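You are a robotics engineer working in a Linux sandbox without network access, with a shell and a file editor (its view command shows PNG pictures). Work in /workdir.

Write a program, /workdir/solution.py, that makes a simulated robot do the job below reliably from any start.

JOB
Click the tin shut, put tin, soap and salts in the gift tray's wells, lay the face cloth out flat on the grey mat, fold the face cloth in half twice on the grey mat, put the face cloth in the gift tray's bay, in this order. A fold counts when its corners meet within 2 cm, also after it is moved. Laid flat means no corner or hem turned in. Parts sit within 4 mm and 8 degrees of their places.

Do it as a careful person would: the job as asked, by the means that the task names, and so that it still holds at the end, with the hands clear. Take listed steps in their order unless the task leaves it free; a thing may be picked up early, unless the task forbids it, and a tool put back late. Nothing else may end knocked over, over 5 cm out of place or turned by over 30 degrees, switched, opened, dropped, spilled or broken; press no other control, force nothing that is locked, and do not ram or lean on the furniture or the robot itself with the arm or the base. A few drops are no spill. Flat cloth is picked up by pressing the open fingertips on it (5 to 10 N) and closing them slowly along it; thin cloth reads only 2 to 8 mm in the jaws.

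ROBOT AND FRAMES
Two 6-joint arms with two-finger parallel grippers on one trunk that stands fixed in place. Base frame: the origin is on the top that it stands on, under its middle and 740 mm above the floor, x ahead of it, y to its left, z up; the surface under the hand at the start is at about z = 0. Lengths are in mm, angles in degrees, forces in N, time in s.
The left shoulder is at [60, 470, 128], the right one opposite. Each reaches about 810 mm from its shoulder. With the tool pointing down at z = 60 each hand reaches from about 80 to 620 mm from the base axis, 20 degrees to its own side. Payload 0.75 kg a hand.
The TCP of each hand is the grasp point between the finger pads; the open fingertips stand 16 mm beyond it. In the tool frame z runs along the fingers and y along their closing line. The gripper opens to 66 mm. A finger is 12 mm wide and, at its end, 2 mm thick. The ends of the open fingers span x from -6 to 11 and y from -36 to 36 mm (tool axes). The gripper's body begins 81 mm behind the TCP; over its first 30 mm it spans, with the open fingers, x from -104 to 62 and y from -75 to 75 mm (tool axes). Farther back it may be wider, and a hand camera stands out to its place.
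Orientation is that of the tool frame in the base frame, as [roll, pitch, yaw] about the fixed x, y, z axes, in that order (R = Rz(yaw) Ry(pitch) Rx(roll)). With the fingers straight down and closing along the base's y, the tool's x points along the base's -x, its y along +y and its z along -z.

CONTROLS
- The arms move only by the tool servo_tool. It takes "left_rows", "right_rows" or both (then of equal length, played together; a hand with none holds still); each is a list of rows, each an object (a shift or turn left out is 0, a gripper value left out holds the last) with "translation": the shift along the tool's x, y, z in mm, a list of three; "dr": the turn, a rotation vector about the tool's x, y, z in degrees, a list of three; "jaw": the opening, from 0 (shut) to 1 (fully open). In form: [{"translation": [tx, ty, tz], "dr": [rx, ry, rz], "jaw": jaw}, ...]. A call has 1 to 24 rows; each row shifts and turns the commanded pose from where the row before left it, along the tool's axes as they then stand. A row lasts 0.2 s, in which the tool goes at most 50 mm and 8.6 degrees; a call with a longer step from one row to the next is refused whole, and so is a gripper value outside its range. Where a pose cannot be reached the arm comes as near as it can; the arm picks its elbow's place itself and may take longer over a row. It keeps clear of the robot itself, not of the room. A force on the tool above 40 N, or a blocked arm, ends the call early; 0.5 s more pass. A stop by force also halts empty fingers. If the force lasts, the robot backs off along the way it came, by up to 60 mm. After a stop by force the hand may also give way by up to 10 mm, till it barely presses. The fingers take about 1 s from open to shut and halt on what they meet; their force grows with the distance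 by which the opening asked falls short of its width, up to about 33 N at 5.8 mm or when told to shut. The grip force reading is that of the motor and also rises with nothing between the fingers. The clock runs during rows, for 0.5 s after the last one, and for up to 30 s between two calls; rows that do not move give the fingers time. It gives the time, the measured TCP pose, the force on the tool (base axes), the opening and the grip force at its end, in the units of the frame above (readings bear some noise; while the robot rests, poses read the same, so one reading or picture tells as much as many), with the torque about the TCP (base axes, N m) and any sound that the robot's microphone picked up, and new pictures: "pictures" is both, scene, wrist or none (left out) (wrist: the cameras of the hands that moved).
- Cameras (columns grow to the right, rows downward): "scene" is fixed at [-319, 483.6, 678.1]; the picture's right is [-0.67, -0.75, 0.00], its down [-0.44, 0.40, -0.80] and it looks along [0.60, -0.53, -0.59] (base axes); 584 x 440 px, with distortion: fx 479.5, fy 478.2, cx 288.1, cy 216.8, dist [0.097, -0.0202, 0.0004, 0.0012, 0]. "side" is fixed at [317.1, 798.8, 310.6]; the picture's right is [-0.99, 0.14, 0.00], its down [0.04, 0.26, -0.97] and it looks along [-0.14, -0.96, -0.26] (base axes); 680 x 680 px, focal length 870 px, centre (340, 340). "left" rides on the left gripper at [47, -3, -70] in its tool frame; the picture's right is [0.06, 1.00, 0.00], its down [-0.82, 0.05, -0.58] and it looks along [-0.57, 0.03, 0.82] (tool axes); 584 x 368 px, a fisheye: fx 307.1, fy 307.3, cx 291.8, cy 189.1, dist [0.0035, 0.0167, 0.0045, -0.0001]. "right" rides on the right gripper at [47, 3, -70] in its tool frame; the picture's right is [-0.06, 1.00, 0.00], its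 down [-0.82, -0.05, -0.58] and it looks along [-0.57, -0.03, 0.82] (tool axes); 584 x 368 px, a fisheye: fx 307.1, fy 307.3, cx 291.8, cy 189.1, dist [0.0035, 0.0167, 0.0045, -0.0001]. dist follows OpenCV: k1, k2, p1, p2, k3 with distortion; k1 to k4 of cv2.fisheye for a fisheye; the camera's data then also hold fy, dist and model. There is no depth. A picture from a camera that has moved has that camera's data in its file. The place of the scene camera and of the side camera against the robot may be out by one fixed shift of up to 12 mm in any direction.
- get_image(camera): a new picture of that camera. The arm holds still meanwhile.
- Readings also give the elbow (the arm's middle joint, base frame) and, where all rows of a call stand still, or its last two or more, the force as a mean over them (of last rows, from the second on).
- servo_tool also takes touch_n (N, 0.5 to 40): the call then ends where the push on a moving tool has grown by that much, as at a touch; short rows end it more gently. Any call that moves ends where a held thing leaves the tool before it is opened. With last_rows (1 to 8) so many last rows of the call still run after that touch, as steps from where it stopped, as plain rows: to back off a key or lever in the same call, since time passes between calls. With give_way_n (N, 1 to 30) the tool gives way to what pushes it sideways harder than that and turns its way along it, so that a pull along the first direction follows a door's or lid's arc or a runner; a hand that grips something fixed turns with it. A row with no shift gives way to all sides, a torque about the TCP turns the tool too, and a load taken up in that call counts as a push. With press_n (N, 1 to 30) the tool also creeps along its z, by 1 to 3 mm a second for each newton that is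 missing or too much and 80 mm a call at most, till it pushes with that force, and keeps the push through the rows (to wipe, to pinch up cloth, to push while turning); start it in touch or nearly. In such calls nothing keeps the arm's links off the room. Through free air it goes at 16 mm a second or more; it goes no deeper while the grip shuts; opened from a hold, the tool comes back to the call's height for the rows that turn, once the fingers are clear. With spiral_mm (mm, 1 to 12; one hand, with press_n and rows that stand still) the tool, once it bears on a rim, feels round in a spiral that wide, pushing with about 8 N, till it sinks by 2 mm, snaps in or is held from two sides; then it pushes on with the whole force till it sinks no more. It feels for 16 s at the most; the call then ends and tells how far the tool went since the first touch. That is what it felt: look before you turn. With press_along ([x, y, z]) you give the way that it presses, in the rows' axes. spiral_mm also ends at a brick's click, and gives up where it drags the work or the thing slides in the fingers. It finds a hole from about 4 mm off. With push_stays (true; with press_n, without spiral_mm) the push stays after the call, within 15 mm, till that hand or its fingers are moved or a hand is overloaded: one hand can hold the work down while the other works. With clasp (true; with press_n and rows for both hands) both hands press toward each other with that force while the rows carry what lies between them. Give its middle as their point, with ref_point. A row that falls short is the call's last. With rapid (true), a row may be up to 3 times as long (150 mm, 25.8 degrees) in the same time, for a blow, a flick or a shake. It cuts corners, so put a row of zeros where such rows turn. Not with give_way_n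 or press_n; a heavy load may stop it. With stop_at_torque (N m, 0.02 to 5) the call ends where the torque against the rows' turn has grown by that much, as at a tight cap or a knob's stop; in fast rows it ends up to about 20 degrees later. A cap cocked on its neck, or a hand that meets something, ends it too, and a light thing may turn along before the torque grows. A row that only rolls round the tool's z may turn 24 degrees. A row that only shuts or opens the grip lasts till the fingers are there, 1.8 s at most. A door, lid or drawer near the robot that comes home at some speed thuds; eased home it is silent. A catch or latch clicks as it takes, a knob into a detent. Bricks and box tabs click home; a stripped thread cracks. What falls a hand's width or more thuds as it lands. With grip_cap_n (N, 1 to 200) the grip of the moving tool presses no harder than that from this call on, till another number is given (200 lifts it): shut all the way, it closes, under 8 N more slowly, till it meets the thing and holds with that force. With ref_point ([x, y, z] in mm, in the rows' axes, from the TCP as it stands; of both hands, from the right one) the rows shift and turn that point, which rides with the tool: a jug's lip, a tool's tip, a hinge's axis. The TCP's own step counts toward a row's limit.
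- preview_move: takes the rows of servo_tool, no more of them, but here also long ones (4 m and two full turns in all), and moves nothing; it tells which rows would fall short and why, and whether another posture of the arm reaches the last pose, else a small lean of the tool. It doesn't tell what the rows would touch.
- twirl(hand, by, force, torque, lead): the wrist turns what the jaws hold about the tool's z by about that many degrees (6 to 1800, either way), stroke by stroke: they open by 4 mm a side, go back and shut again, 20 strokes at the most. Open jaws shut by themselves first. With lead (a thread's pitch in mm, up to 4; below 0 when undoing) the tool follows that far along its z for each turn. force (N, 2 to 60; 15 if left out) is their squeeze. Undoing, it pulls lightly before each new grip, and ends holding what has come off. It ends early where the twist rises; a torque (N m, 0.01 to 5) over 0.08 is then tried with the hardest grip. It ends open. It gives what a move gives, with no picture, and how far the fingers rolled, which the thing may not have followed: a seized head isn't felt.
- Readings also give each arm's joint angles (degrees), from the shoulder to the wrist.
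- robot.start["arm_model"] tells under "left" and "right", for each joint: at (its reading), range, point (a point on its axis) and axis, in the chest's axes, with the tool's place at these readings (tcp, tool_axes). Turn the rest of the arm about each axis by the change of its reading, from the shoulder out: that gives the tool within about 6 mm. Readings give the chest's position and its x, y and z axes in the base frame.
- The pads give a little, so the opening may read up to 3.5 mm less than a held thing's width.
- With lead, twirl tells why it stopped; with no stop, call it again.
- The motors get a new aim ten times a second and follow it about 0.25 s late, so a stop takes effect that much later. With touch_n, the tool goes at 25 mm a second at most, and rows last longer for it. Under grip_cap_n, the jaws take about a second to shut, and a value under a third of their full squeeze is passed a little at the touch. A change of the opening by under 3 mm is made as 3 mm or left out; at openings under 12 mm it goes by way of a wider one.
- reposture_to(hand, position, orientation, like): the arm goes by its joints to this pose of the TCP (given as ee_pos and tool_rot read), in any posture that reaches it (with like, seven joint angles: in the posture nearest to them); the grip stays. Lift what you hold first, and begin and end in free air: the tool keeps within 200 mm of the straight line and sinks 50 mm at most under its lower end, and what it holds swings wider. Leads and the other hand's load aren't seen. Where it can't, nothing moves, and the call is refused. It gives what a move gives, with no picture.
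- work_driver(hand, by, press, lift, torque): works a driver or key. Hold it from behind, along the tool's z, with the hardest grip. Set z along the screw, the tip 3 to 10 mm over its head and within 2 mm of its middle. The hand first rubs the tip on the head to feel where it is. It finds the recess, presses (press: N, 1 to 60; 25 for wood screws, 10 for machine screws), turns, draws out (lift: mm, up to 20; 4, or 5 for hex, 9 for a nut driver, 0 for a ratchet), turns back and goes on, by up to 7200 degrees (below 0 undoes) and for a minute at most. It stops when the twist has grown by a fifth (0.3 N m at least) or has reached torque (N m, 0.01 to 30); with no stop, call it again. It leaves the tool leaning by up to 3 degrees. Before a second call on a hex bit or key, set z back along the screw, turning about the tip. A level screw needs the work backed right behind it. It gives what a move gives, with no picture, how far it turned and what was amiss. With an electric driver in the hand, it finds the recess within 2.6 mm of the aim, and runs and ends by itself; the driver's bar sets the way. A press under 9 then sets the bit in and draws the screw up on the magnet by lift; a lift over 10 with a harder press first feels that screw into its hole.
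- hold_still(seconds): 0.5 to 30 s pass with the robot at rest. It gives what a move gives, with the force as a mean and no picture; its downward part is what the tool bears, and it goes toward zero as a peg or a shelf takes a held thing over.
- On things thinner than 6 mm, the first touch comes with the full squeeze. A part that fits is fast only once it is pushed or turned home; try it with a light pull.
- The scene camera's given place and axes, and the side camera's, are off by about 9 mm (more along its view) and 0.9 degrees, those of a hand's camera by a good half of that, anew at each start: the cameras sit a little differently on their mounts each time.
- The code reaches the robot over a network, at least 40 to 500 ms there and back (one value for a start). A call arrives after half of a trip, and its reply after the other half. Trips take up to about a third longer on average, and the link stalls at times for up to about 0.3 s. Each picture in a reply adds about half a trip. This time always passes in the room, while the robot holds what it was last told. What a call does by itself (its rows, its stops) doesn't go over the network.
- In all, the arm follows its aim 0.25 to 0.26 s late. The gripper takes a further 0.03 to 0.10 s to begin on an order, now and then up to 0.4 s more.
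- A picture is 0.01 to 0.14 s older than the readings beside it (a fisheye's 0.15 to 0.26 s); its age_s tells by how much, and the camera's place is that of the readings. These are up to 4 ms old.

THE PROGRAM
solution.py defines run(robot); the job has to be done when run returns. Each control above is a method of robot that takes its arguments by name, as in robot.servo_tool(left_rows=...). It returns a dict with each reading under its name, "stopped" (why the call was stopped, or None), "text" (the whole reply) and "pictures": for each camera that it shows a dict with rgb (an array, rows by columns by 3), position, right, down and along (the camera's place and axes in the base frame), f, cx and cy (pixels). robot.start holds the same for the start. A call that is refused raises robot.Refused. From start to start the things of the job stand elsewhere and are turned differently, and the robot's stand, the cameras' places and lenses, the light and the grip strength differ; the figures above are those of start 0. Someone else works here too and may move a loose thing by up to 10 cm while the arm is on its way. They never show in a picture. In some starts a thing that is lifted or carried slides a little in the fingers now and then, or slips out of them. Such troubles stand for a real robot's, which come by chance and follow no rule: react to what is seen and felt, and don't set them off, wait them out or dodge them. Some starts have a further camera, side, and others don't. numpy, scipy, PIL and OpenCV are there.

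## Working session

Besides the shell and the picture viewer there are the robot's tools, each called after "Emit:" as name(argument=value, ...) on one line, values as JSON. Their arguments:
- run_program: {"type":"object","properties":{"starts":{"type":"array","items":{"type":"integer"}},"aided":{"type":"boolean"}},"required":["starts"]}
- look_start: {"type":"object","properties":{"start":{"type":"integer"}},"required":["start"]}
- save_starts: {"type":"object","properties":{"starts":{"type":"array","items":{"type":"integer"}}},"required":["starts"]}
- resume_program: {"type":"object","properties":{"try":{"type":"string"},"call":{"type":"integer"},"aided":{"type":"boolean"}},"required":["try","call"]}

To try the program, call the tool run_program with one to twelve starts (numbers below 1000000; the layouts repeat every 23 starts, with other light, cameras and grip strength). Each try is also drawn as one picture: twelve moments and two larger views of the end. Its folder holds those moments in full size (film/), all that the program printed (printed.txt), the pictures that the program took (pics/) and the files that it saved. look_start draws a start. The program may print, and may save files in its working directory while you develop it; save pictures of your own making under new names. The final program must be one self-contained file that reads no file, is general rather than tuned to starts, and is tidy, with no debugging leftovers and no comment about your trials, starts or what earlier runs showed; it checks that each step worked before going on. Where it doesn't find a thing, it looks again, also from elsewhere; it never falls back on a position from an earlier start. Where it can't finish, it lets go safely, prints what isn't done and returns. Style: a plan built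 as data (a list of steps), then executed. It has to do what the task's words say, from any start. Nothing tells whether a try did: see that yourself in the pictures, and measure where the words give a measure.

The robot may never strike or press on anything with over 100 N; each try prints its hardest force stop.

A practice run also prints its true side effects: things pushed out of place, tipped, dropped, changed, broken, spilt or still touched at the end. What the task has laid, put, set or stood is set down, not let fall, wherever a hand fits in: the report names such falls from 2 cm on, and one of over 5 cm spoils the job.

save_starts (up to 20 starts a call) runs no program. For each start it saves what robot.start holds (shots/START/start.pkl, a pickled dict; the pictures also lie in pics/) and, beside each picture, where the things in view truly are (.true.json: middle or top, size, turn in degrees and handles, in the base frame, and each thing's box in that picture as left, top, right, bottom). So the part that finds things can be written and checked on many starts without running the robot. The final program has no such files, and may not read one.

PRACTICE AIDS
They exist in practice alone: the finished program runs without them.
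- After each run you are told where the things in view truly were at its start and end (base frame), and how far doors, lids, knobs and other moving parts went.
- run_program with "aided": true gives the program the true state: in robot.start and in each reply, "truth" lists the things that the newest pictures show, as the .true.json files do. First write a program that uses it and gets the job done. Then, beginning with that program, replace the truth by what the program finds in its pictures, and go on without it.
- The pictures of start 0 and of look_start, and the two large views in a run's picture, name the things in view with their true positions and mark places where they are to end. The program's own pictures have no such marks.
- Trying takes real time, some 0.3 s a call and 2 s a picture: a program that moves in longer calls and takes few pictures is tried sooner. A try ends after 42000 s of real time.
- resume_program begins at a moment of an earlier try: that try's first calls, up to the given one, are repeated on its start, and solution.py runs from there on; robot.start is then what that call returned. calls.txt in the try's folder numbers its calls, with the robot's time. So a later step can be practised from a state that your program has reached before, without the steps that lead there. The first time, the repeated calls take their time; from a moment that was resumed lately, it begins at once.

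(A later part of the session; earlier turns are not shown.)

```bash
cd /workdir; wc -l src/*.py; cat dev/e21.py; cat tmp/count.txt
```

```text
   291 src/a_base.py
    86 src/b_rig.py
   230 src/c_edges.py
   249 src/d_world.py
   162 src/e_cloth_view.py
   147 src/f_parts_view.py
   362 src/g_packer.py
   263 src/h_hands.py
   222 src/i_folder.py
    56 src/z_plan.py
  2068 total

def pack2(F,kind,r,force,fin=0,lean=0,low=None):
    hands,arm,W=F.hands,F.left,F.world
    sq=Sheet(F.view.outline); fr,fl,nl,nr=sq.corners
    if kind=='diag': inward=unit(nl-fr); g=fr+inward*r; hanging=198-r; base=45
    if kind=='spine': inward=unit(fl+nl-fr-nr); g=(fr+nr)/2+inward*r; hanging=140-r; base=0
    if kind=='crease': inward=unit(nr+nl-fr-fl); g=(fr+fl)/2+inward*r; hanging=140-r; base=0
    off=(sq.middle-g)@inward
    grip=hands.reach(arm,stance(g,0,arm.facing(g,bearing(inward)+fin,180)),inward if fin==0 else across(inward))
    yaw=grip[3]-bearing(inward); W.park(F.right); print('! grip',grip.round())
    sw=lambda p,d: swung(p,d*lean) if lean else p
    W.travel(arm,hands.reach(arm,shifted(grip,up=60)),jaw=FULL_GAP,rest=2)
    paths=[]; tray=W.tray
    hands.pinch({arm:sw(grip,inward)},26 if low is None else low,force,FULL_GAP); z=arm.pose()[2]
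    for q in range(4):
        d=heading(bearing(tray[:,0])+base+90*q); end=carry(tray,raised(BAY_CENTRE,0))[:2]-d*off
        end=stance(end,BAY_FLOOR+z+2,arm.facing(end,bearing(d)+yaw))
        path=[hands.leaned(arm,shifted(end,d*hanging*run,hanging*rise),most=21) for run,rise in((1,1.35),(1,1),(0.9,0.75),(0.6,0.45),(0.3,0.2),(0.1,0.06),(0,0))]
        if all(p is not None for p in path): paths.append([sw(p,d) for p in path])
    paths.sort(key=lambda path: abs(path[0][3]-arm.goal[3])+4*norm(np.array(path)[:,4:]).max())
    print('!  took',arm.gap,(arm.pose()-grip)[:3].round(),tell(F))
    hands.carry({arm:[hands.reach(arm,shifted(grip,inward*run*hanging,rise*hanging+z)) for run,rise in((.02,.25),(.14,.6),(.4,1),(.5,1.35))]},90)
    print('!  hang',arm.gap,tell(F))
    W.travel(arm,paths[0][0],height=hanging*1.35+z,speed=120)
    hands.carry({arm:paths[0][1:]},90)
    print('!  laid',arm.gap,tell(F))
    hands.rig.stay([arm],5,jaw=FULL_GAP); hands.rise([arm])
    print('!  bay',tell(F),carry(inverse(W.tray),trueC(F))[:,:2].mean(0).round())
def run(robot):
    n=variant(); v=dict(VAR[n]); F=restore(robot,42,v.pop('S'),'9'); print('! V',VAR[n],tell(F))
    try: pack2(F,**v)
    except Trouble as e: print('! trouble',e)
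ECHO=900
VAR=[dict(S=53,kind='diag',r=60,force=8),dict(S=53,kind='diag',r=99,force=8),dict(S=53,kind='spine',r=14,force=8),dict(S=53,kind='spine',r=20,force=8,fin=90,lean=12,low=16)]
```

```bash
cd /workdir; cat src/i_folder.py
```

```text
# ---------------------------------------------------------------- laying out, folding and packing the cloth

class Folder:
    """The steps with the face cloth."""

    SKEW, FOLDED_X = 8.0, 150.0
    TWIST, INSET, DEPTH = 1, 54, 26

    def __init__(self, world, packer):
        self.world, self.packer, self.hands = world, packer, Hands(world)
        self.left, self.right = world.arms
        self.tray_home = self.goal = self.view = None

    # ------------------------------------------------------------ room on the mat

    def tray_edge(self):
        """How far to the right the tray reaches."""
        return carry(self.world.tray, raised(box_corners((0, 0), TRAY_SIZE), 0))[:, 1].min()

    def make_room(self):
        """Choose the cloth's place on the mat, and slide the tray off it if need be."""
        mat, slack = self.world.mat[:2, 3], (np.array(MAT_SIZE) - CLOTH_SIDE) / 2 - 14
        beside = self.tray_edge() - CLOTH_SIDE / 2 - 18
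        self.goal = np.clip([215, beside if -186 < beside < -150 else -150], mat - slack, mat + slack)
        lack = self.goal[1] - beside
        if lack > 3:
            self.tray_home = self.world.tray[:2, 3] if self.tray_home is None else self.tray_home
            self.packer.slide_tray(self.world.tray[:2, 3] + [0, lack + 25])

    def put_tray_back(self):
        if self.tray_home is not None:
            self.packer.slide_tray(self.tray_home)

    # ------------------------------------------------------------ seeing

    def find(self, point=None, height=CLOTH_HEIGHT, scale=1.0):
        """Look at the cloth where it is expected, else all over the table."""
        spots = [(self.right, self.goal + offset) for offset in ([80, -280], [0, 0], [220, -100], [120, -450])]
        spots += [(self.left, self.world.tray[:2, 3]), (self.left, np.array([400.0, 150.0]))]
        for arm, spot in ([] if point is None else [(self.right, point)]) + spots:
            self.view = self.hands.view(arm, spot, height, scale)
            if self.view is not None:
                return self.view
            scale = 1.0
        raise Trouble("the face cloth could not be found")

    def lies_flat(self):
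        sheet = Sheet(self.view.outline)
        print("!  sheet %.2f" % (self.view.area / CLOTH_SIDE ** 2), sheet.sides.round(), "%.1f" % sheet.misfit, self.view.whole, tell(self))  # DEBUG
        return self.view.whole and sheet.misfit < 13 and np.abs(sheet.sides - CLOTH_SIDE).max() < 12

    def overhang(self, sheet):
        return outside_box(carry(inverse(self.world.mat), raised(sheet.corners, 0)), (0, 0), MAT_SIZE).max()

    # ------------------------------------------------------------ laying out

    def draw_out(self):
        """Draw the heap by its best corner to the far left of the mat."""
        end = np.array([425.0, min(max(self.goal[1] + 115, -25), self.tray_edge() - 30)])
        corners = [corner for corner in self.view.corners() if corner.flaw < 6]
        print("   corners", [(c.point.round(), round(c.inward), round(float(c.flaw), 1)) for c in corners])  # DEBUG
        if corners:
            start = min(corners, key=lambda corner: corner.flaw + norm(corner.point - end) / 40).inside(22)
        else:
            start = self.view.front(unit(end - self.view.middle), 18)
        self.hands.slide({self.right: (start, end)})
        self.find(end + unit(start - end) * 150)

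    def near_hem(self):
        """Two neighbouring corners, left and right, by which both hands can draw the cloth to its place."""
        corners = [corner for corner in self.view.corners() if corner.flaw < 6]
        print("   corners", [(c.point.round(), round(c.inward), round(float(c.flaw), 1)) for c in corners])  # DEBUG
        pairs = [(a, b) for a in corners for b in corners
                 if 200 < norm(a.point - b.point) < 295 and abs(wrap(bearing(a.point - b.point) - 90)) < 60
                 and (self.view.middle - a.point) @ across(b.point - a.point) > 0
                 and self.hands.leaned(self.left, stance(a.inside(24), 0, -90), most=30) is not None]
        return min(pairs, default=None,
                   key=lambda pair: pair[0].flaw + pair[1].flaw + abs(bearing(pair[0].point - pair[1].point) - 90) / 3)

    def spread(self, hem):
        """Draw the hem taut and square to the mat, then toward the robot."""
        starts = [corner.inside(24) for corner in hem]
        ends = np.array([102.0, self.goal[1]]) + [[0, 133], [0, -128]]
        x = max(min(start[0] for start in starts) - 10, ends[0][0])
        self.hands.slide({arm: (start, np.array([x, end[1]]), end)
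                          for arm, start, end in zip((self.left, self.right), starts, ends)})
        self.find(self.goal)

    def free_run(self, start, way, most):
        """How far a fingertip can draw the cloth that way before it nears the tray, the robot or the wall."""
        for length in range(0, int(most), 10):
            point = start + way * (length + 10)
            if (point[0] > 530 and way[0] > 0 or point[0] < (110 if point[1] > -130 else 40) and way[0] < 0
                    or point[1] > self.goal[1] + 115 and way[1] > 0 or point[1] < -580 and way[1] < 0
                    or not 175 < norm(point - self.right.base) < 660):
                return length
        return most

    def draw(self, way, length):
        start = self.view.front(way, 18)
        shift = way * self.free_run(start, way, length)
        print("!  draw", start.round(), shift.round())  # DEBUG
        self.hands.slide({self.right: (start, start + shift)})
        self.find(self.view.middle + shift)

    def unroll(self):
        """Draw the cloth away from what is turned under, which rolls out behind it."""
        square = self.view.full_square()
        rim = np.vstack([line_edge(a, b, 10)[:, :2] for a, b in zip(square, np.roll(square, -1, 0))] + [square])
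        lack = np.maximum(outside_polygon(rim, self.view.outline), 0.1)
        way = -unit(lack ** 2 @ (rim - square.mean(0)))
        length = 2 * lack.max() + 90
        short = length - self.free_run(self.view.front(way, 18), way, length)
        if short > 30:
            self.draw(-way, short)
        self.draw(way, length)

    def lay_flat(self):
        self.find()
        self.draw_out()
        self.smooth()

    def smooth(self):
        spread = False
        for attempt in range(8):
            if self.lies_flat():
                sheet = Sheet(self.view.outline)
                shift, askew = self.goal - sheet.middle, abs(bearing(sheet.ahead))
                print("!  place", shift.round(), round(askew), round(self.overhang(sheet)))  # DEBUG
                if askew < 11 and np.all(np.abs(shift) < [32, 22]) and self.overhang(sheet) < 2 * attempt + 2:
                    return
                if askew < 7:
                    self.draw(unit(shift), norm(shift) + 8)
                elif shift[0] < -45 and self.near_hem():
                    self.spread((sheet.corner(2), sheet.corner(3)))
                else:
                    shift += [90, 0]
                    self.draw(unit(shift), norm(shift))
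            elif self.near_hem() and not spread:
                self.spread(self.near_hem())
                spread = True
            else:
                self.unroll()
        raise Trouble("the face cloth would not lie flat")

    # ------------------------------------------------------------ folding

    def fold_once(self):
        """Turn the far hem over toward the robot, askew by what the second fold will take back."""
        sheet = Sheet(self.view.outline)
        far_right, far_left, near_left, near_right = sheet.corners
        side = unit(near_left - near_right)
        way, twist = across(side), -math.degrees(2 * self.SKEW / CLOTH_SIDE) * self.TWIST
        hems = [Hem(self.left, (far_left, far_right), (near_left, near_right), 25, 1, (side - way * self.TWIST) * self.SKEW, twist),
                Hem(self.right, (far_right, far_left), (near_right, near_left), 25, 1, (side + way * self.TWIST) * self.SKEW, twist)]
        self.hands.turn_over(hems, self.FOLDED_X - min(near_left[0], near_right[0]) - Hem.DRAG)
        self.find(hems[0].lying - side * 140 - way * 70, 2 * LAYER - 3, 0.8)
        strip = Sheet(self.view.outline)
        print("!  strip", strip.sides.round(), "%.1f" % strip.misfit)  # DEBUG
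        if strip.misfit > 14 or strip.size[0] > 160 or not 265 < strip.size[1] < 300:
            raise Trouble("the first fold's corners do not meet")

    def fold_twice(self):
        """Turn the strip's right end over onto its left end."""
        strip = Sheet(self.view.outline)
        far_right, far_left, near_left, near_right = strip.corners
        hem = Hem(self.right, (near_right, far_right), (near_left, far_left), self.INSET, 2, -6 * strip.ahead, length=strip.size[1])
        self.hands.turn_over([hem], min(near_left[1] + 70 - self.tray_edge(), near_right[1] + 335, 50))
        self.find(hem.lying + (hem.along - hem.way) * 70, 3 * LAYER, 0.65)
        square = Sheet(self.view.outline)
        print("!  square", square.sides.round(), "%.1f" % square.misfit)  # DEBUG
        if square.misfit > 16 or square.size.max() > 165:
            raise Trouble("the second fold's corners do not meet")

    # ------------------------------------------------------------ packing

    def ways_into_bay(self, yaw, depth):
        """Paths that lay the hanging cloth along a diagonal of the bay, the easiest first."""
        hands, tray, paths = self.hands, self.world.tray, []
        hanging = CLOTH_SIDE / math.sqrt(2) - depth
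        for quarter in range(4):
            inward = heading(bearing(tray[:, 0]) + 45 + 90 * quarter)
            end = carry(tray, raised(BAY_CENTRE, 0))[:2] - inward * (hanging - depth) / 2
            end = stance(end, BAY_FLOOR + (5 if depth < 30 else 14), self.left.facing(end, bearing(inward) + yaw))
            path = [hands.leaned(self.left, shifted(end, inward * hanging * run, hanging * rise), most=21)
                    for run, rise in ((1, 1.35), (1, 1), (0.9, 0.75), (0.6, 0.45), (0.3, 0.2), (0.1, 0.06), (0, 0))]
            if all(pose is not None for pose in path):
                paths.append(path)
        return sorted(paths, key=lambda path: abs(path[0][3] - self.left.goal[3]) + 4 * norm(np.array(path)[:, 4:]).max())

    def pack(self):
        """Take the folded cloth by its four corners, so that they stay together, and lay it in the bay."""
        hands, arm, depth = self.hands, self.left, self.DEPTH
        self.packer.find_tray()
        square = Sheet(self.view.outline)
        corner, legs = square.corners[2], unit(square.corners[[1, 3]] - square.corners[2])
        inward = unit(legs.sum(0))
        grip = hands.reach(arm, stance(corner + inward * depth, 0, arm.facing(corner, bearing(inward), 180)), inward)
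        self.world.park(self.right)
        self.world.travel(arm, hands.reach(arm, shifted(grip, up=60)), jaw=FULL_GAP, rest=2, pictures="wrist")
        seen = hands.close_view(arm, LAYER).corner_near(corner, legs * 60)
        print("!  stack", None if seen is None else (seen - corner).round(1), tell(self))  # DEBUG
        if seen is None:
            raise Trouble("the folded face cloth's corners do not show")
        grip = shifted(grip, seen - corner)
        paths = self.ways_into_bay(grip[3] - bearing(inward), depth)
        if not paths:
            raise Trouble("the bay is out of reach")
        hands.pinch({arm: grip}, 5 if depth < 30 else 26, 5, FULL_GAP)
        print("!  took", arm.gap, (arm.pose() - grip)[:3].round(), tell(self))  # DEBUG
        hands.carry({arm: [hands.reach(arm, shifted(grip, inward * run, rise))
                           for run, rise in ((3, 45), (25, 110), (70, 180), (90, 240))]}, 90)
        print("!  hang", arm.gap, tell(self))  # DEBUG
        self.world.travel(arm, paths[0][0], height=240, speed=120)
        hands.carry({arm: paths[0][1:]}, 90)
        print("!  laid", arm.gap, tell(self))  # DEBUG
        hands.rig.stay([arm], 5, jaw=FULL_GAP)
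        hands.rise([arm])
        self.view = hands.view(arm, carry(self.world.tray, raised(BAY_CENTRE, 0))[:2], BAY_FLOOR + 3 * LAYER, 0.7)
        print("!  bay", tell(self), carry(inverse(self.world.tray), trueC(self))[:, :2].mean(0).round())  # DEBUG
```

```bash
cd /workdir; cat src/h_hands.py; cat src/z_plan.py; cat dev/e19.py dev/snap.py dev/tell.py dev/w.py
```

```text
# ---------------------------------------------------------------- cloth moves

class Hem:
    """One hand's part in a fold. It takes the hem `inset` from a corner, one finger beyond the hem, and turns it
    over till that corner lies `bias` off the lying one. Both come with their neighbours along their hems."""

    DEPTH, GAP, DRAG, RISE, LEAN, OPEN = 46.0, 60.0, 25.0, 85.0, 45, 40.0
    CURL, SKIM = {1: 19.5, 2: 19.5}, 4.0

    def __init__(self, arm, corners, lying, inset, layers, bias=(0.0, 0.0), twist=0.0, length=CLOTH_SIDE):
        self.arm, self.inset, self.layers, self.bias, self.length = arm, inset, layers, bias, length
        self.corner, self.along = corners[0], unit(corners[1] - corners[0])
        self.lying, self.lying_along = lying[0], unit(lying[1] - lying[0])
        self.side = np.sign(across(self.along) @ (self.lying - self.corner))
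        self.way = across(self.along) * self.side
        self.twist = twist + wrap(bearing(self.lying_along) - bearing(self.along))
        self.tilt = self.end_tilt = self.lean = 0.0
        self.taut = None

    def upright(self):
        point = self.corner + self.along * self.inset + self.way * (self.DEPTH - self.GAP / 2)
        yaw = bearing(self.along if self.layers == 1 else -self.along)
        return stance(point, 0, self.arm.facing(point, yaw), self.along * self.tilt)

    def grip(self, height=0.0):
        """The pose for the pinch, leaning so that one finger meets the cloth as the other meets the mat."""
        back = -self.along * height * math.tan(math.radians(self.tilt))
        return swung(shifted(self.upright(), back, height), self.way * (2 + 2.5 * self.layers))

    def drawn(self, draw):
        return shifted(self.upright(), -self.way * draw, LAYER * self.layers + 6)

    def end(self):
        """Where to let go. The flap in the jaws is what the taut cloth lacks of its length, and it uncurls."""
        flap = self.length - (self.lying - self.taut[:2]) @ self.way + self.CURL[self.layers]
        along = heading(bearing(self.along) + self.twist)
        point = self.lying + self.bias + along * self.inset - across(along) * self.side * flap
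        height = LAYER * (self.layers + 1) + self.OPEN / 2 * math.sin(math.radians(self.lean))
        return stance(point, height, self.taut[3] + self.twist, along * self.end_tilt)

    def arc(self, tenths):
        """Poses along the way over, on which the fingers come to lean so that the flap falls forward."""
        end = self.end()
        return [swung(shifted(self.taut + (end - self.taut) * (1 - math.cos(angle)) / 2, up=self.RISE * math.sin(angle)),
                      -self.way * self.lean * np.clip(angle - math.pi / 2, 0, 1))
                for angle in np.multiply(tenths, math.pi / 10)]

    def release(self):
        """The poses by which the open fingers draw out from under the flap."""
        end = self.arc([10])[0]
        out = end - np.r_[50 * tool_frame(end)[:3, 2], 0, 0, 0]
        return [out, swung(shifted(out, up=30), self.way * self.lean)]

    def wipe(self):
        """The poses by which shut fingertips sweep over the flap, just above it, to push out what stands in a ridge."""
        along, end = heading(bearing(self.along) + self.twist), self.end()
        point = self.lying + self.bias + along * 25
        return [np.r_[point - across(along) * self.side * back, 2 * LAYER * self.layers + up, end[3:]]
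                for back, up in ((85, 35), (85, self.SKIM + 5), (80, self.SKIM), (10, self.SKIM), (10, 40))]

    def trial(self, changes):
        other = copy.copy(self)
        vars(other).update(changes)
        return other

    def first_poses(self, draw):
        return [shifted(self.drawn(draw), up=35), self.drawn(draw), self.grip(), self.grip(60)]

    def last_poses(self, draw):
        trial = self.trial({"taut": self.drawn(draw), "lying": self.lying - self.way * (draw + self.DRAG)})
        return trial.release() + trial.arc((10, 9, 8, 6, 4, 2)) + trial.wipe()[::3]


class Hands:
    """The ways of looking at, sliding, pinching and laying cloth."""

    VIEWS = ((470, 150, -20), (520, -150, -20), (520, 90, -20), (540, -90, -20), (540, 0, -20))

    def __init__(self, world):
        self.world, self.rig = world, world.rig
        self.left, self.right = world.arms

    def glance(self, arm, point, distance, twist, tilt, height):
        """The cloth in two pictures from one pose, the fingers open and shut, each filling in the other."""
        self.world.park(self.left if arm is self.right else self.right)
        camera = self.world.look(arm, point, distance, twist, tilt, 25)
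        if camera is None:
            return None
        self.rig.stay([arm], 6, jaw=0, pictures="wrist")
        shut = self.world.camera(arm)
        darker = cv2.GaussianBlur(brightness(camera.rgb) - brightness(shut.rgb), (0, 0), 1.5) > 30
        hidden = ndimage.binary_dilation(ndimage.binary_opening(darker, iterations=2), iterations=4)
        shut.rgb = np.where(hidden[..., None], camera.rgb, shut.rgb)
        return ClothView(shut, height)

    def view(self, arm, point, height=CLOTH_HEIGHT, scale=1.0):
        """The most complete view that can be had of the cloth near a point; None if it does not show."""
        best = None
        for distance, twist, tilt in self.VIEWS:
            view = self.glance(arm, point, distance * scale, twist, tilt, height)
            if view is None or view.area < 3000:
                if best is None and view is not None:
                    return None
                continue
            print("   view", view.middle, "area %.2f" % (view.area / CLOTH_SIDE ** 2), "open %.2f" % view.open.mean())  # DEBUG
            best = view if best is None or view.open.mean() > best.open.mean() else best
            if view.whole:
                break
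            point = view.middle
        return best

    def fits(self, arm, pose):
        return self.world.headroom(pose) > 6 and self.world.can_stand(arm, pose, 20)

    def leaned(self, arm, pose, axis=None, most=45):
        """The pose with the least added lean that suits the arm, along `axis` if given; None if there is none."""
        ways = [heading(arm.outward(pose) + more) for more in (0, 45, -45, 90, -90, 135, -135, 180)]
        for lean in range(0, most + 1, 3):
            for way in (ways if axis is None else [axis, -axis])[:None if lean else 1]:
                candidate = pose + np.r_[0, 0, 0, 0, way * lean]
                if self.fits(arm, candidate):
                    return candidate
        return None

    def reach(self, arm, pose, axis=None):
        found = self.leaned(arm, pose, axis)
        if found is None:
            print("! unreachable", arm.side, pose)  # DEBUG
            raise Trouble("the face cloth is out of the " + arm.side + " hand's reach")
        return found

    def come_down(self, poses, gap, height):
        """Bring the fingertips from above to `height` over their poses."""
        if len(poses) == 1:
            self.world.park(self.left if self.right in poses else self.right)
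        return all(self.world.travel(arm, self.reach(arm, shifted(pose, up=60)), jaw=gap, rest=0)
                   for arm, pose in sorted(poses.items(), key=lambda item: item[0] is self.left)) and all(
            self.rig.move({arm: [shifted(pose, up=up)] for arm, pose in poses.items()}, speed=70, rest=0)
            for up in (height + 8, height))

    def rise(self, arms, jaw=None):
        self.rig.move({arm: [self.leaned(arm, shifted(arm.goal, up=50)) if self.fits(arm, arm.goal)
                             else shifted(arm.goal, up=50)] for arm in arms}, speed=120, rest=0, jaw=jaw)

    def slide(self, strokes, force=4.0, height=9):
        """Press shut fingertips on the cloth and draw it along; `strokes` gives each arm's line of points."""
        for apart in (8, 16, 24, 32):
            paths = {}
            for arm, points in strokes.items():
                side = 1 if arm is self.right else -1
                poses = [stance(point, 0, 90 * side, (-6, apart * side)) if len(strokes) > 1
                         else stance(point, 0, arm.outward(np.mean(points, 0))) for point in points]
                paths[arm] = np.array([self.reach(arm, pose) for pose in poses])
            if len(paths) == 1 or min(room_between(*poses) for poses in zip(*paths.values())) > 15:
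                break
        else:
            raise Trouble("the hands have no room side by side")
        if self.come_down({arm: path[0] for arm, path in paths.items()}, 0, height):
            run = np.r_[0, np.cumsum(np.max([norm(np.diff(path[:, :2], axis=0)) for path in paths.values()], 0) + 1)]
            marks = np.r_[np.linspace(0, run[-1], int(np.clip(run[-1] / 18, 3, 16)) + 1)[1:], run[-1]]
            self.rig.play({arm: [None] * 7 + [shifted(np.array([np.interp(mark, run, values) for values in path.T]),
                                                      up=height) for mark in marks]
                           for arm, path in paths.items()}, press_n=force)
        self.rise(strokes)

    def pinch(self, grips, height, force, gap):
        """Press the open fingertips down from `height` over their poses and close them slowly."""
        down = np.mean([-tool_frame(pose)[2, :3] for pose in grips.values()], 0)
        if all(self.rig.move({arm: [shifted(pose, up=up)] for arm, pose in grips.items()}, speed=70, rest=0)
               for up in (height + 9, height)):
            for still in (7, 3, 3):
                if self.rig.stay(grips, still + 4, press_n=force, press_along=unit(down).tolist(),
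                                 jaw={arm: min(arm.gap, gap) * np.r_[np.ones(still), 2 / 3, 1 / 3, 0] for arm in grips}):
                    break
        if not self.holds(grips):
            raise Trouble("the face cloth was not caught")

    def holds(self, arms):
        return all(2.5 < arm.gap < 30 and arm.grip > 2 for arm in arms)

    def carry(self, paths, speed, **options):
        if not (self.rig.move(paths, speed=speed, **options) and self.holds(paths)):
            raise Trouble("the face cloth slipped from the fingers")

    def suit(self, hems, options, poses):
        """Give each hem one of the earliest options whose poses suit its arm and keep the hands apart."""
        fitting = []
        for hem in hems:
            trials = ((rank, option, poses(hem.trial(option))) for rank, option in enumerate(options))
            fitting.append(list(islice((trial for trial in trials if all(self.fits(hem.arm, pose) for pose in trial[2])), 6)))
        for choice in sorted(product(*fitting), key=lambda choice: sum(rank ** 2 for rank, _, _ in choice)):
            if len(hems) == 1 or min(map(room_between, choice[0][2], choice[1][2])) > 35:
                for hem, (_, option, _) in zip(hems, choice):
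                    vars(hem).update(option)
                return True
        return False

    def lay_out_moves(self, hems, draw):
        """Tilt the hands as little, and lean them at the end as far, as may be; the draw, cut short if need be."""
        starts = [{"tilt": tilt} for tilt in sorted(range(-36, 37, 4), key=abs)]
        ends = [{"lean": lean, "end_tilt": tilt}
                for lean in range(Hem.LEAN, -1, -5) for tilt in sorted(range(-24, 25, 4), key=abs)]
        for draw in np.r_[np.arange(draw, 10, -12), 10]:
            if (self.suit(hems, starts, lambda hem: hem.first_poses(draw))
                    and self.suit(hems, ends, lambda hem: hem.last_poses(draw))):
                return draw
        raise Trouble("there is no room to fold the face cloth")

    def close_view(self, arm, height):
        """The cloth in the newest picture, from close by; what is dark beyond and between the fingertips is shadow."""
        camera = self.world.camera(arm)
        tips = camera.pixels(carry(arm.true_tool(), TIP + np.outer([-1, 1], [0, arm.gap / 2, 0])))
        rows, columns = np.indices(camera.rgb.shape[:2])
        between = np.abs(columns - tips[:, 0].mean()) < np.ptp(tips[:, 0]) / 2 - 15
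        return ClothView(camera, height, between | (rows < tips[:, 1].min() - 20))

    def sight_corner(self, hem, corner, legs):
        found = self.close_view(hem.arm, LAYER * hem.layers / 2).corner_near(corner, legs)
        print("!  corner", None if found is None else (found - corner).round(1))  # DEBUG
        return found

    def turn_over(self, hems, draw):
        """Pinch the hems, draw the cloth taut, carry them over onto the lying corners and let the flaps fall."""
        rig, arms, thickness = self.rig, [hem.arm for hem in hems], LAYER * hems[0].layers
        draw = self.lay_out_moves(hems, draw)
        print("!  plan", round(draw), [(h.tilt, h.lean, h.end_tilt) for h in hems], uv(self, hems[0].way, hems[0].lying))  # DEBUG
        if self.left not in arms:
            self.world.park(self.left)
        for hem in hems[::-1]:
            self.world.travel(hem.arm, hem.grip(60), jaw=Hem.GAP, rest=0)
        rig.move({hem.arm: [hem.grip(45)] for hem in hems}, speed=70, rest=2, pictures="wrist")
        for hem in hems:
            hem.corner = self.sight_corner(hem, hem.corner, (hem.along * 90, hem.way * 50))
            if hem.corner is None:
                raise Trouble("the face cloth is not where it was")
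        self.pinch({hem.arm: hem.grip() for hem in hems}, thickness + 3, 6, Hem.GAP)
        print("!  took", [arm.gap for arm in arms], [(hem.arm.pose() - hem.grip())[:3].round() for hem in hems], uv(self, hems[0].way, hems[0].lying))  # DEBUG
        for hem in hems:
            hem.inset = (hem.arm.pose()[:2] - hem.corner) @ hem.along
        self.carry({hem.arm: [hem.drawn(3), hem.drawn(draw)] for hem in hems}, 70)
        for hem in hems:
            hem.taut = np.r_[hem.arm.pose()[:3], hem.arm.goal[3:]]
            hem.lying = hem.lying - hem.way * (draw + Hem.DRAG)
        print("!  taut", [hem.taut[:3].round(1) for hem in hems], uv(self, hems[0].way, hems[0].lying))  # DEBUG
        self.carry({hem.arm: hem.arc(range(1, 6)) for hem in hems}, 90, rest=2, pictures="wrist")
        for hem in hems:
            seen = self.sight_corner(hem, hem.lying, (hem.lying_along * max(hem.inset, 50), -hem.way * 50))
            hem.lying = hem.lying if seen is None else seen
        print("!  apex", ["%.1f" % (hem.length - (hem.lying - hem.taut[:2]) @ hem.way) for hem in hems], uv(self, hems[0].way, hems[0].lying))  # DEBUG
        self.carry({hem.arm: hem.arc(range(6, 10)) for hem in hems}, 80, rest=0)
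        self.carry({hem.arm: hem.arc([10]) for hem in hems}, 60)
        print("!  down", [(arm.pose() - arm.goal)[:3].round() for arm in arms], uv(self, hems[0].way, hems[0].lying))  # DEBUG
        rig.stay(arms, 3, jaw=Hem.OPEN)
        print("!  open", uv(self, hems[0].way, hems[0].lying))  # DEBUG
        rig.move({hem.arm: hem.release() for hem in hems}, speed=70, rest=2, pictures="wrist")
        print("!  done", uv(self, hems[0].way, hems[0].lying), tell(self, hems[0].way))  # DEBUG
        rig.move({hem.arm: hem.wipe()[:2] for hem in hems}, speed=80, jaw=0)
        rig.move({hem.arm: hem.wipe()[2:4] for hem in hems}, speed=50)
        print("!  skim", [(arm.pose() - arm.goal)[:3].round() for arm in arms])  # DEBUG
        rig.move({hem.arm: hem.wipe()[4:] for hem in hems}, speed=80, rest=4, jaw=FULL_GAP, pictures="wrist")
        print("!  wiped", uv(self, hems[0].way, hems[0].lying), tell(self, hems[0].way))  # DEBUG


# ---------------------------------------------------------------- the plan

Step = namedtuple("Step", "name action mend", defaults=[None])
MOST_MENDS = 4


def plan(world):
    """The steps in their order. After a trouble, a step's `mend` tells which action to go on from."""
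    packer = Packer(world)
    folder = Folder(world, packer)
    return [
        Step("find the gift tray and the grey mat", world.survey),
        Step("click the tin shut", packer.shut_tin),
        Step("put the tin in its well", partial(packer.fill_well, SHUT_TIN)),
        Step("put the soap in its well", partial(packer.fill_well, SOAP)),
        Step("put the salts in their well", partial(packer.fill_well, SALTS)),
        Step("make room on the mat", folder.make_room),
        Step("lay the face cloth out flat", folder.lay_flat),
        Step("fold the face cloth in half", folder.fold_once),
        Step("fold the face cloth in half again", folder.fold_twice),
        Step("put the face cloth in the bay", folder.pack),
        Step("have the gift tray where it stood", folder.put_tray_back),
    ]


def clear_hands(world):
    """Set down whatever is held, let go, and take both hands up and away."""
    rig = world.rig
    for arm in world.arms:
        if arm.gap > 2 and arm.grip > 2:
            rig.go(arm, shifted(arm.goal, up=min(8 - arm.goal[2], 0)), touch_n=12)
            rig.stay([arm], 3, jaw=min(arm.gap + 30, FULL_GAP))
        if arm.goal[2] < 90:
            rig.go(arm, world.within_reach(arm, shifted(arm.goal, up=95 - arm.goal[2])), speed=100)
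    for arm in world.arms[::-1]:
        world.travel(arm, world.rest_pose(arm))


def run(robot):
    world = World(Rig(robot))
    steps = plan(world)
    index = mends = 0
    while index < len(steps):
        step = steps[index]
        try:
            step.action()
            index += 1
        except (Trouble, robot.Refused) as trouble:
            print("! could not " + step.name + ":", trouble)
            clear_hands(world)
            if step.mend is None or mends == MOST_MENDS:
                print("! not done:", "; ".join(step.name for step in steps[index:]))
                return
    clear_hands(world)

def run(robot):
    W=World(Rig(robot)); steps=plan(W); n=variant(); F=steps[6].action.__self__
    Folder.INSET=(36,46,56)[n%3]; Folder.DEPTH=(22,45)[n%2]; Hem.SKIM=(2,5)[n//6%2]
    print('! V',n,Folder.INSET,Folder.DEPTH,Hem.SKIM)
    for k,step in enumerate(steps):
        try:
            if k>5: snap(F,str(k))
            print('! step',step.name,'%.0f'%W.rig.reply['time_s']) if step.name[:3] in('lay','hav') else 0; step.action()
        except Trouble as e:
            print('! trouble',e)
            if 'meet' not in str(e): break
    clear_hands(W)
ECHO=0

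def snap(F,tag):
    import pickle
    W,P=F.world,F.packer; names={TRAY:'TRAY',MAT:'MAT',LID:'LID',TIN:'TIN',SHUT_TIN:'SHUT_TIN',SOAP:'SOAP',SALTS:'SALTS'}
    pickle.dump(dict(n=W.rig.robot.n,arms=[a.__dict__ for a in W.arms],W={names[k]:v for k,v in W.places.items()},P={names[k]:v for k,v in P.places.items()},
        seated=[names[k] for k in P.seated],F={k:v for k,v in F.__dict__.items() if v is None or isinstance(v,(np.ndarray,float,int))},
        view=None if F.view is None else {k:v for k,v in F.view.__dict__.items() if k!='camera'}),open('snap_%s.pkl'%tag,'wb'))
    print('   snap',tag,W.rig.robot.n)
def restore(robot,run,s,tag):
    import pickle
    d=pickle.load(open('/workdir/runs/%03d_start%d/snap_%s.pkl'%(run,s,tag),'rb')); rig=Rig.__new__(Rig); rig.robot,rig.reply,rig.snaps=robot,robot.start,0
    rig.left,rig.right=Arm.__new__(Arm),Arm.__new__(Arm)
    for a,x in zip((rig.left,rig.right),d['arms']): a.__dict__=x; a.update(robot.start)
    W=World(rig); g=globals(); W.places={g[k]:v for k,v in d['W'].items()}; P=Packer(W); P.places={g[k]:v for k,v in d['P'].items()}; P.seated={g[k] for k in d['seated']}
    F=Folder(W,P); F.__dict__.update(d['F'])
    if d['view']: F.view=ClothView.__new__(ClothView); F.view.__dict__=d['view']
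    return F

def corners_now(rig,cam='side'):
    r=rig.robot
    o=r.get_image(camera=cam if cam in r.start['pictures'] else 'scene'); t=truth(o,'face cloth')
    if t is None: t=truth(r.get_image(camera='scene'),'face cloth')
    return t
def tell(F,way=None):
    t=corners_now(F.world.rig)
    if t is None: return 'unseen'
    C=np.array(t['own_corners']); print('   cloth',C.astype(int).tolist(),t['lies_open'],t['top_z'])
    D=norm(C[:,None,:2]-C[None,:,:2]); o=t['lies_open']
    if D.max()<120:
        a=np.array([0,1.]) if way is None else way; Q=(C[:,:2]-C[:,:2].mean(0))@np.array([a,-across(a)]).T
        return '<4:%.0f al%s ac%s z%s top%.0f>'%(D.max(),Q[:,0].round().astype(int),Q[:,1].round().astype(int),C[:,2].astype(int),t['top_z'])
    if max(D[1,2],D[0,3])<60: return '<2: %s %s>'%((C[2]-C[1]).astype(int),(C[3]-C[0]).astype(int))
    return '<%.2f %s>'%(o,norm(C-np.roll(C,-1,0)).round().astype(int))

def trueC(F):
    t=corners_now(F.world.rig); return np.array(t['own_corners'],float) if t else np.zeros((4,3))
def uv(F,way,o=None):
    C=trueC(F); Q=(C[:,:2]-(C[:,:2].mean(0) if o is None else o))@np.array([way,-across(way)]).T
    print('   true',C.astype(int).tolist(),'way',np.round(way,4).tolist(),'o',None if o is None else np.round(o,1).tolist())
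    return ' '.join('%d,%d,%d'%(round(a),round(b),round(z)) for (a,b),z in zip(Q,C[:,2]))
def variant():
    import fcntl
    with open('/workdir/tmp/count.txt','a+') as f:
        fcntl.flock(f,fcntl.LOCK_EX); f.seek(0); n=len(f.read()); f.write('x')
    return n
```

Emit:
resume_program(try="042_start53", call=164, aided=true)

```text
start 53: the program ran to its end; ended at 402 s after 17 calls; force stops 0; side effects: none; picture: runs/043_start53/film.png
truly, at the start (base frame, mm): scrub tin middle [304.0, 177.0, 23.0], turned -175.0 degrees; soap bar middle [198.0, 263.0, 20.0], turned 177.0 degrees; bath salt tube middle [204.0, 167.0, 37.0], turned -175.0 degrees; tin lid middle [294.0, 274.0, 12.0], turned -175.0 degrees; face cloth middle [316.0, -575.0, 21.0], its own corners [[284.0, -648.0, 5.0], [366.0, -592.0, 3.0], [358.0, -439.0, 3.0], [211.0, -613.0, 5.0]], 34% lying open; grey mat top [185.0, -210.0, 0.0], turned 90.0 degrees; gift tray's bay top [250.0, 226.0, 6.0], turned -175.0 degrees; gift tray middle [253.0, 185.0, 12.0], turned -175.0 degrees
truly, at the end (base frame, mm): scrub tin middle [329.0, 85.0, 29.0], turned -179.0 degrees; soap bar middle [256.0, 78.0, 28.0], turned -175.0 degrees; bath salt tube middle [185.0, 74.0, 37.0], turned -176.0 degrees; tin lid middle [329.0, 85.0, 44.0], turned -175.0 degrees; face cloth middle [234.0, 224.0, 28.0], its own corners [[170.0, 250.0, 34.0], [162.0, 261.0, 24.0], [163.0, 259.0, 18.0], [152.0, 267.0, 19.0]], 21% lying open; grey mat top [185.0, -210.0, 0.0], turned 90.0 degrees; gift tray's bay top [250.0, 226.0, 6.0], turned -175.0 degrees; gift tray middle [253.0, 185.0, 12.0], turned -175.0 degrees; cotton bud pot middle [675.0, -480.0, 48.0], turned -75.0 degrees
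wall 277 s | ! V {'S': 53, 'kind': 'diag', 'r': 60, 'force': 8} <4:13 al[-6  5  3 -3] ac[ 5 -2  2 -6] z[21 16 10  5] top43> / ! grip [ 219. -156.    0.  -29.   24.  -13.] / !  took 12.6 [ 1. -4. 14.] <4:12 al[-6  5  4 -3] ac[ 4 -1  2 -5] z[22 20 11  7] top48> / !  hang 12.2 <4:46 al[ 4  4 -2 -8] ac[-14 -10  -6  30] z[127 105 100  39] top208> / !  laid 12.2 <4:28 al[-10   2   1   8] ac[ 10   0   0 -11] z[41 34 29 32] top59> / !  bay <4:25 al[-9  2  0  8] ac[  8   0   1 -10] z[34 24 18 18] top61> [ 84. -78.]
```

```bash
cd /workdir; cat tmp/count.txt; echo; ls runs | tail -5; python3 dev/t36.py 43:53 took,hang,laid,bay 4 1.0
```

```text
x
042_start57
042_start58
042_start59
042_start65
043_start53
```

Emit:
resume_program(try="042_start53", call=164, aided=true)

```text
start 53: the program ran to its end; ended at 400 s after 17 calls; force stops 0; side effects: none; picture: runs/044_start53/film.png
truly, at the start (base frame, mm): scrub tin middle [304.0, 177.0, 23.0], turned -175.0 degrees; soap bar middle [198.0, 263.0, 20.0], turned 177.0 degrees; bath salt tube middle [204.0, 167.0, 37.0], turned -175.0 degrees; tin lid middle [294.0, 274.0, 12.0], turned -175.0 degrees; face cloth middle [316.0, -575.0, 21.0], its own corners [[284.0, -648.0, 5.0], [366.0, -592.0, 3.0], [358.0, -439.0, 3.0], [211.0, -613.0, 5.0]], 34% lying open; grey mat top [185.0, -210.0, 0.0], turned 90.0 degrees; gift tray's bay top [250.0, 226.0, 6.0], turned -175.0 degrees; gift tray middle [253.0, 185.0, 12.0], turned -175.0 degrees
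truly, at the end (base frame, mm): scrub tin middle [329.0, 85.0, 29.0], turned -179.0 degrees; soap bar middle [256.0, 78.0, 28.0], turned -175.0 degrees; bath salt tube middle [185.0, 74.0, 37.0], turned -176.0 degrees; tin lid middle [329.0, 85.0, 44.0], turned -175.0 degrees; face cloth middle [229.0, 239.0, 27.0], its own corners [[177.0, 284.0, 32.0], [177.0, 298.0, 18.0], [174.0, 295.0, 12.0], [160.0, 279.0, 9.0]], 18% lying open; grey mat top [185.0, -210.0, 0.0], turned 90.0 degrees; gift tray's bay top [250.0, 226.0, 6.0], turned -175.0 degrees; gift tray middle [253.0, 185.0, 12.0], turned -175.0 degrees; cotton bud pot middle [675.0, -480.0, 48.0], turned -75.0 degrees
wall 381 s | ! V {'S': 53, 'kind': 'diag', 'r': 99, 'force': 8} <4:13 al[-6  5  3 -3] ac[ 5 -2  2 -6] z[21 16 10  5] top43> / ! grip [ 185. -137.    0.  -29.   13.   -7.] / !  took 13.3 [-0. -3. 13.] <4:13 al[-6  5  3 -3] ac[ 6  0  0 -6] z[25 15  9  4] top44> / !  hang 12.9 <4:21 al[ -2   8   6 -12] ac[ 3 -3 -2  2] z[131 116 110  71] top155> / !  laid 12.2 <4:20 al[-12   8   8  -4] ac[  5   5   3 -12] z[51 38 32 25] top58> / !  bay <4:25 al[ -5   9   6 -10] ac[  5   5   2 -12] z[32 18 12  9] top55> [  71. -107.]
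```

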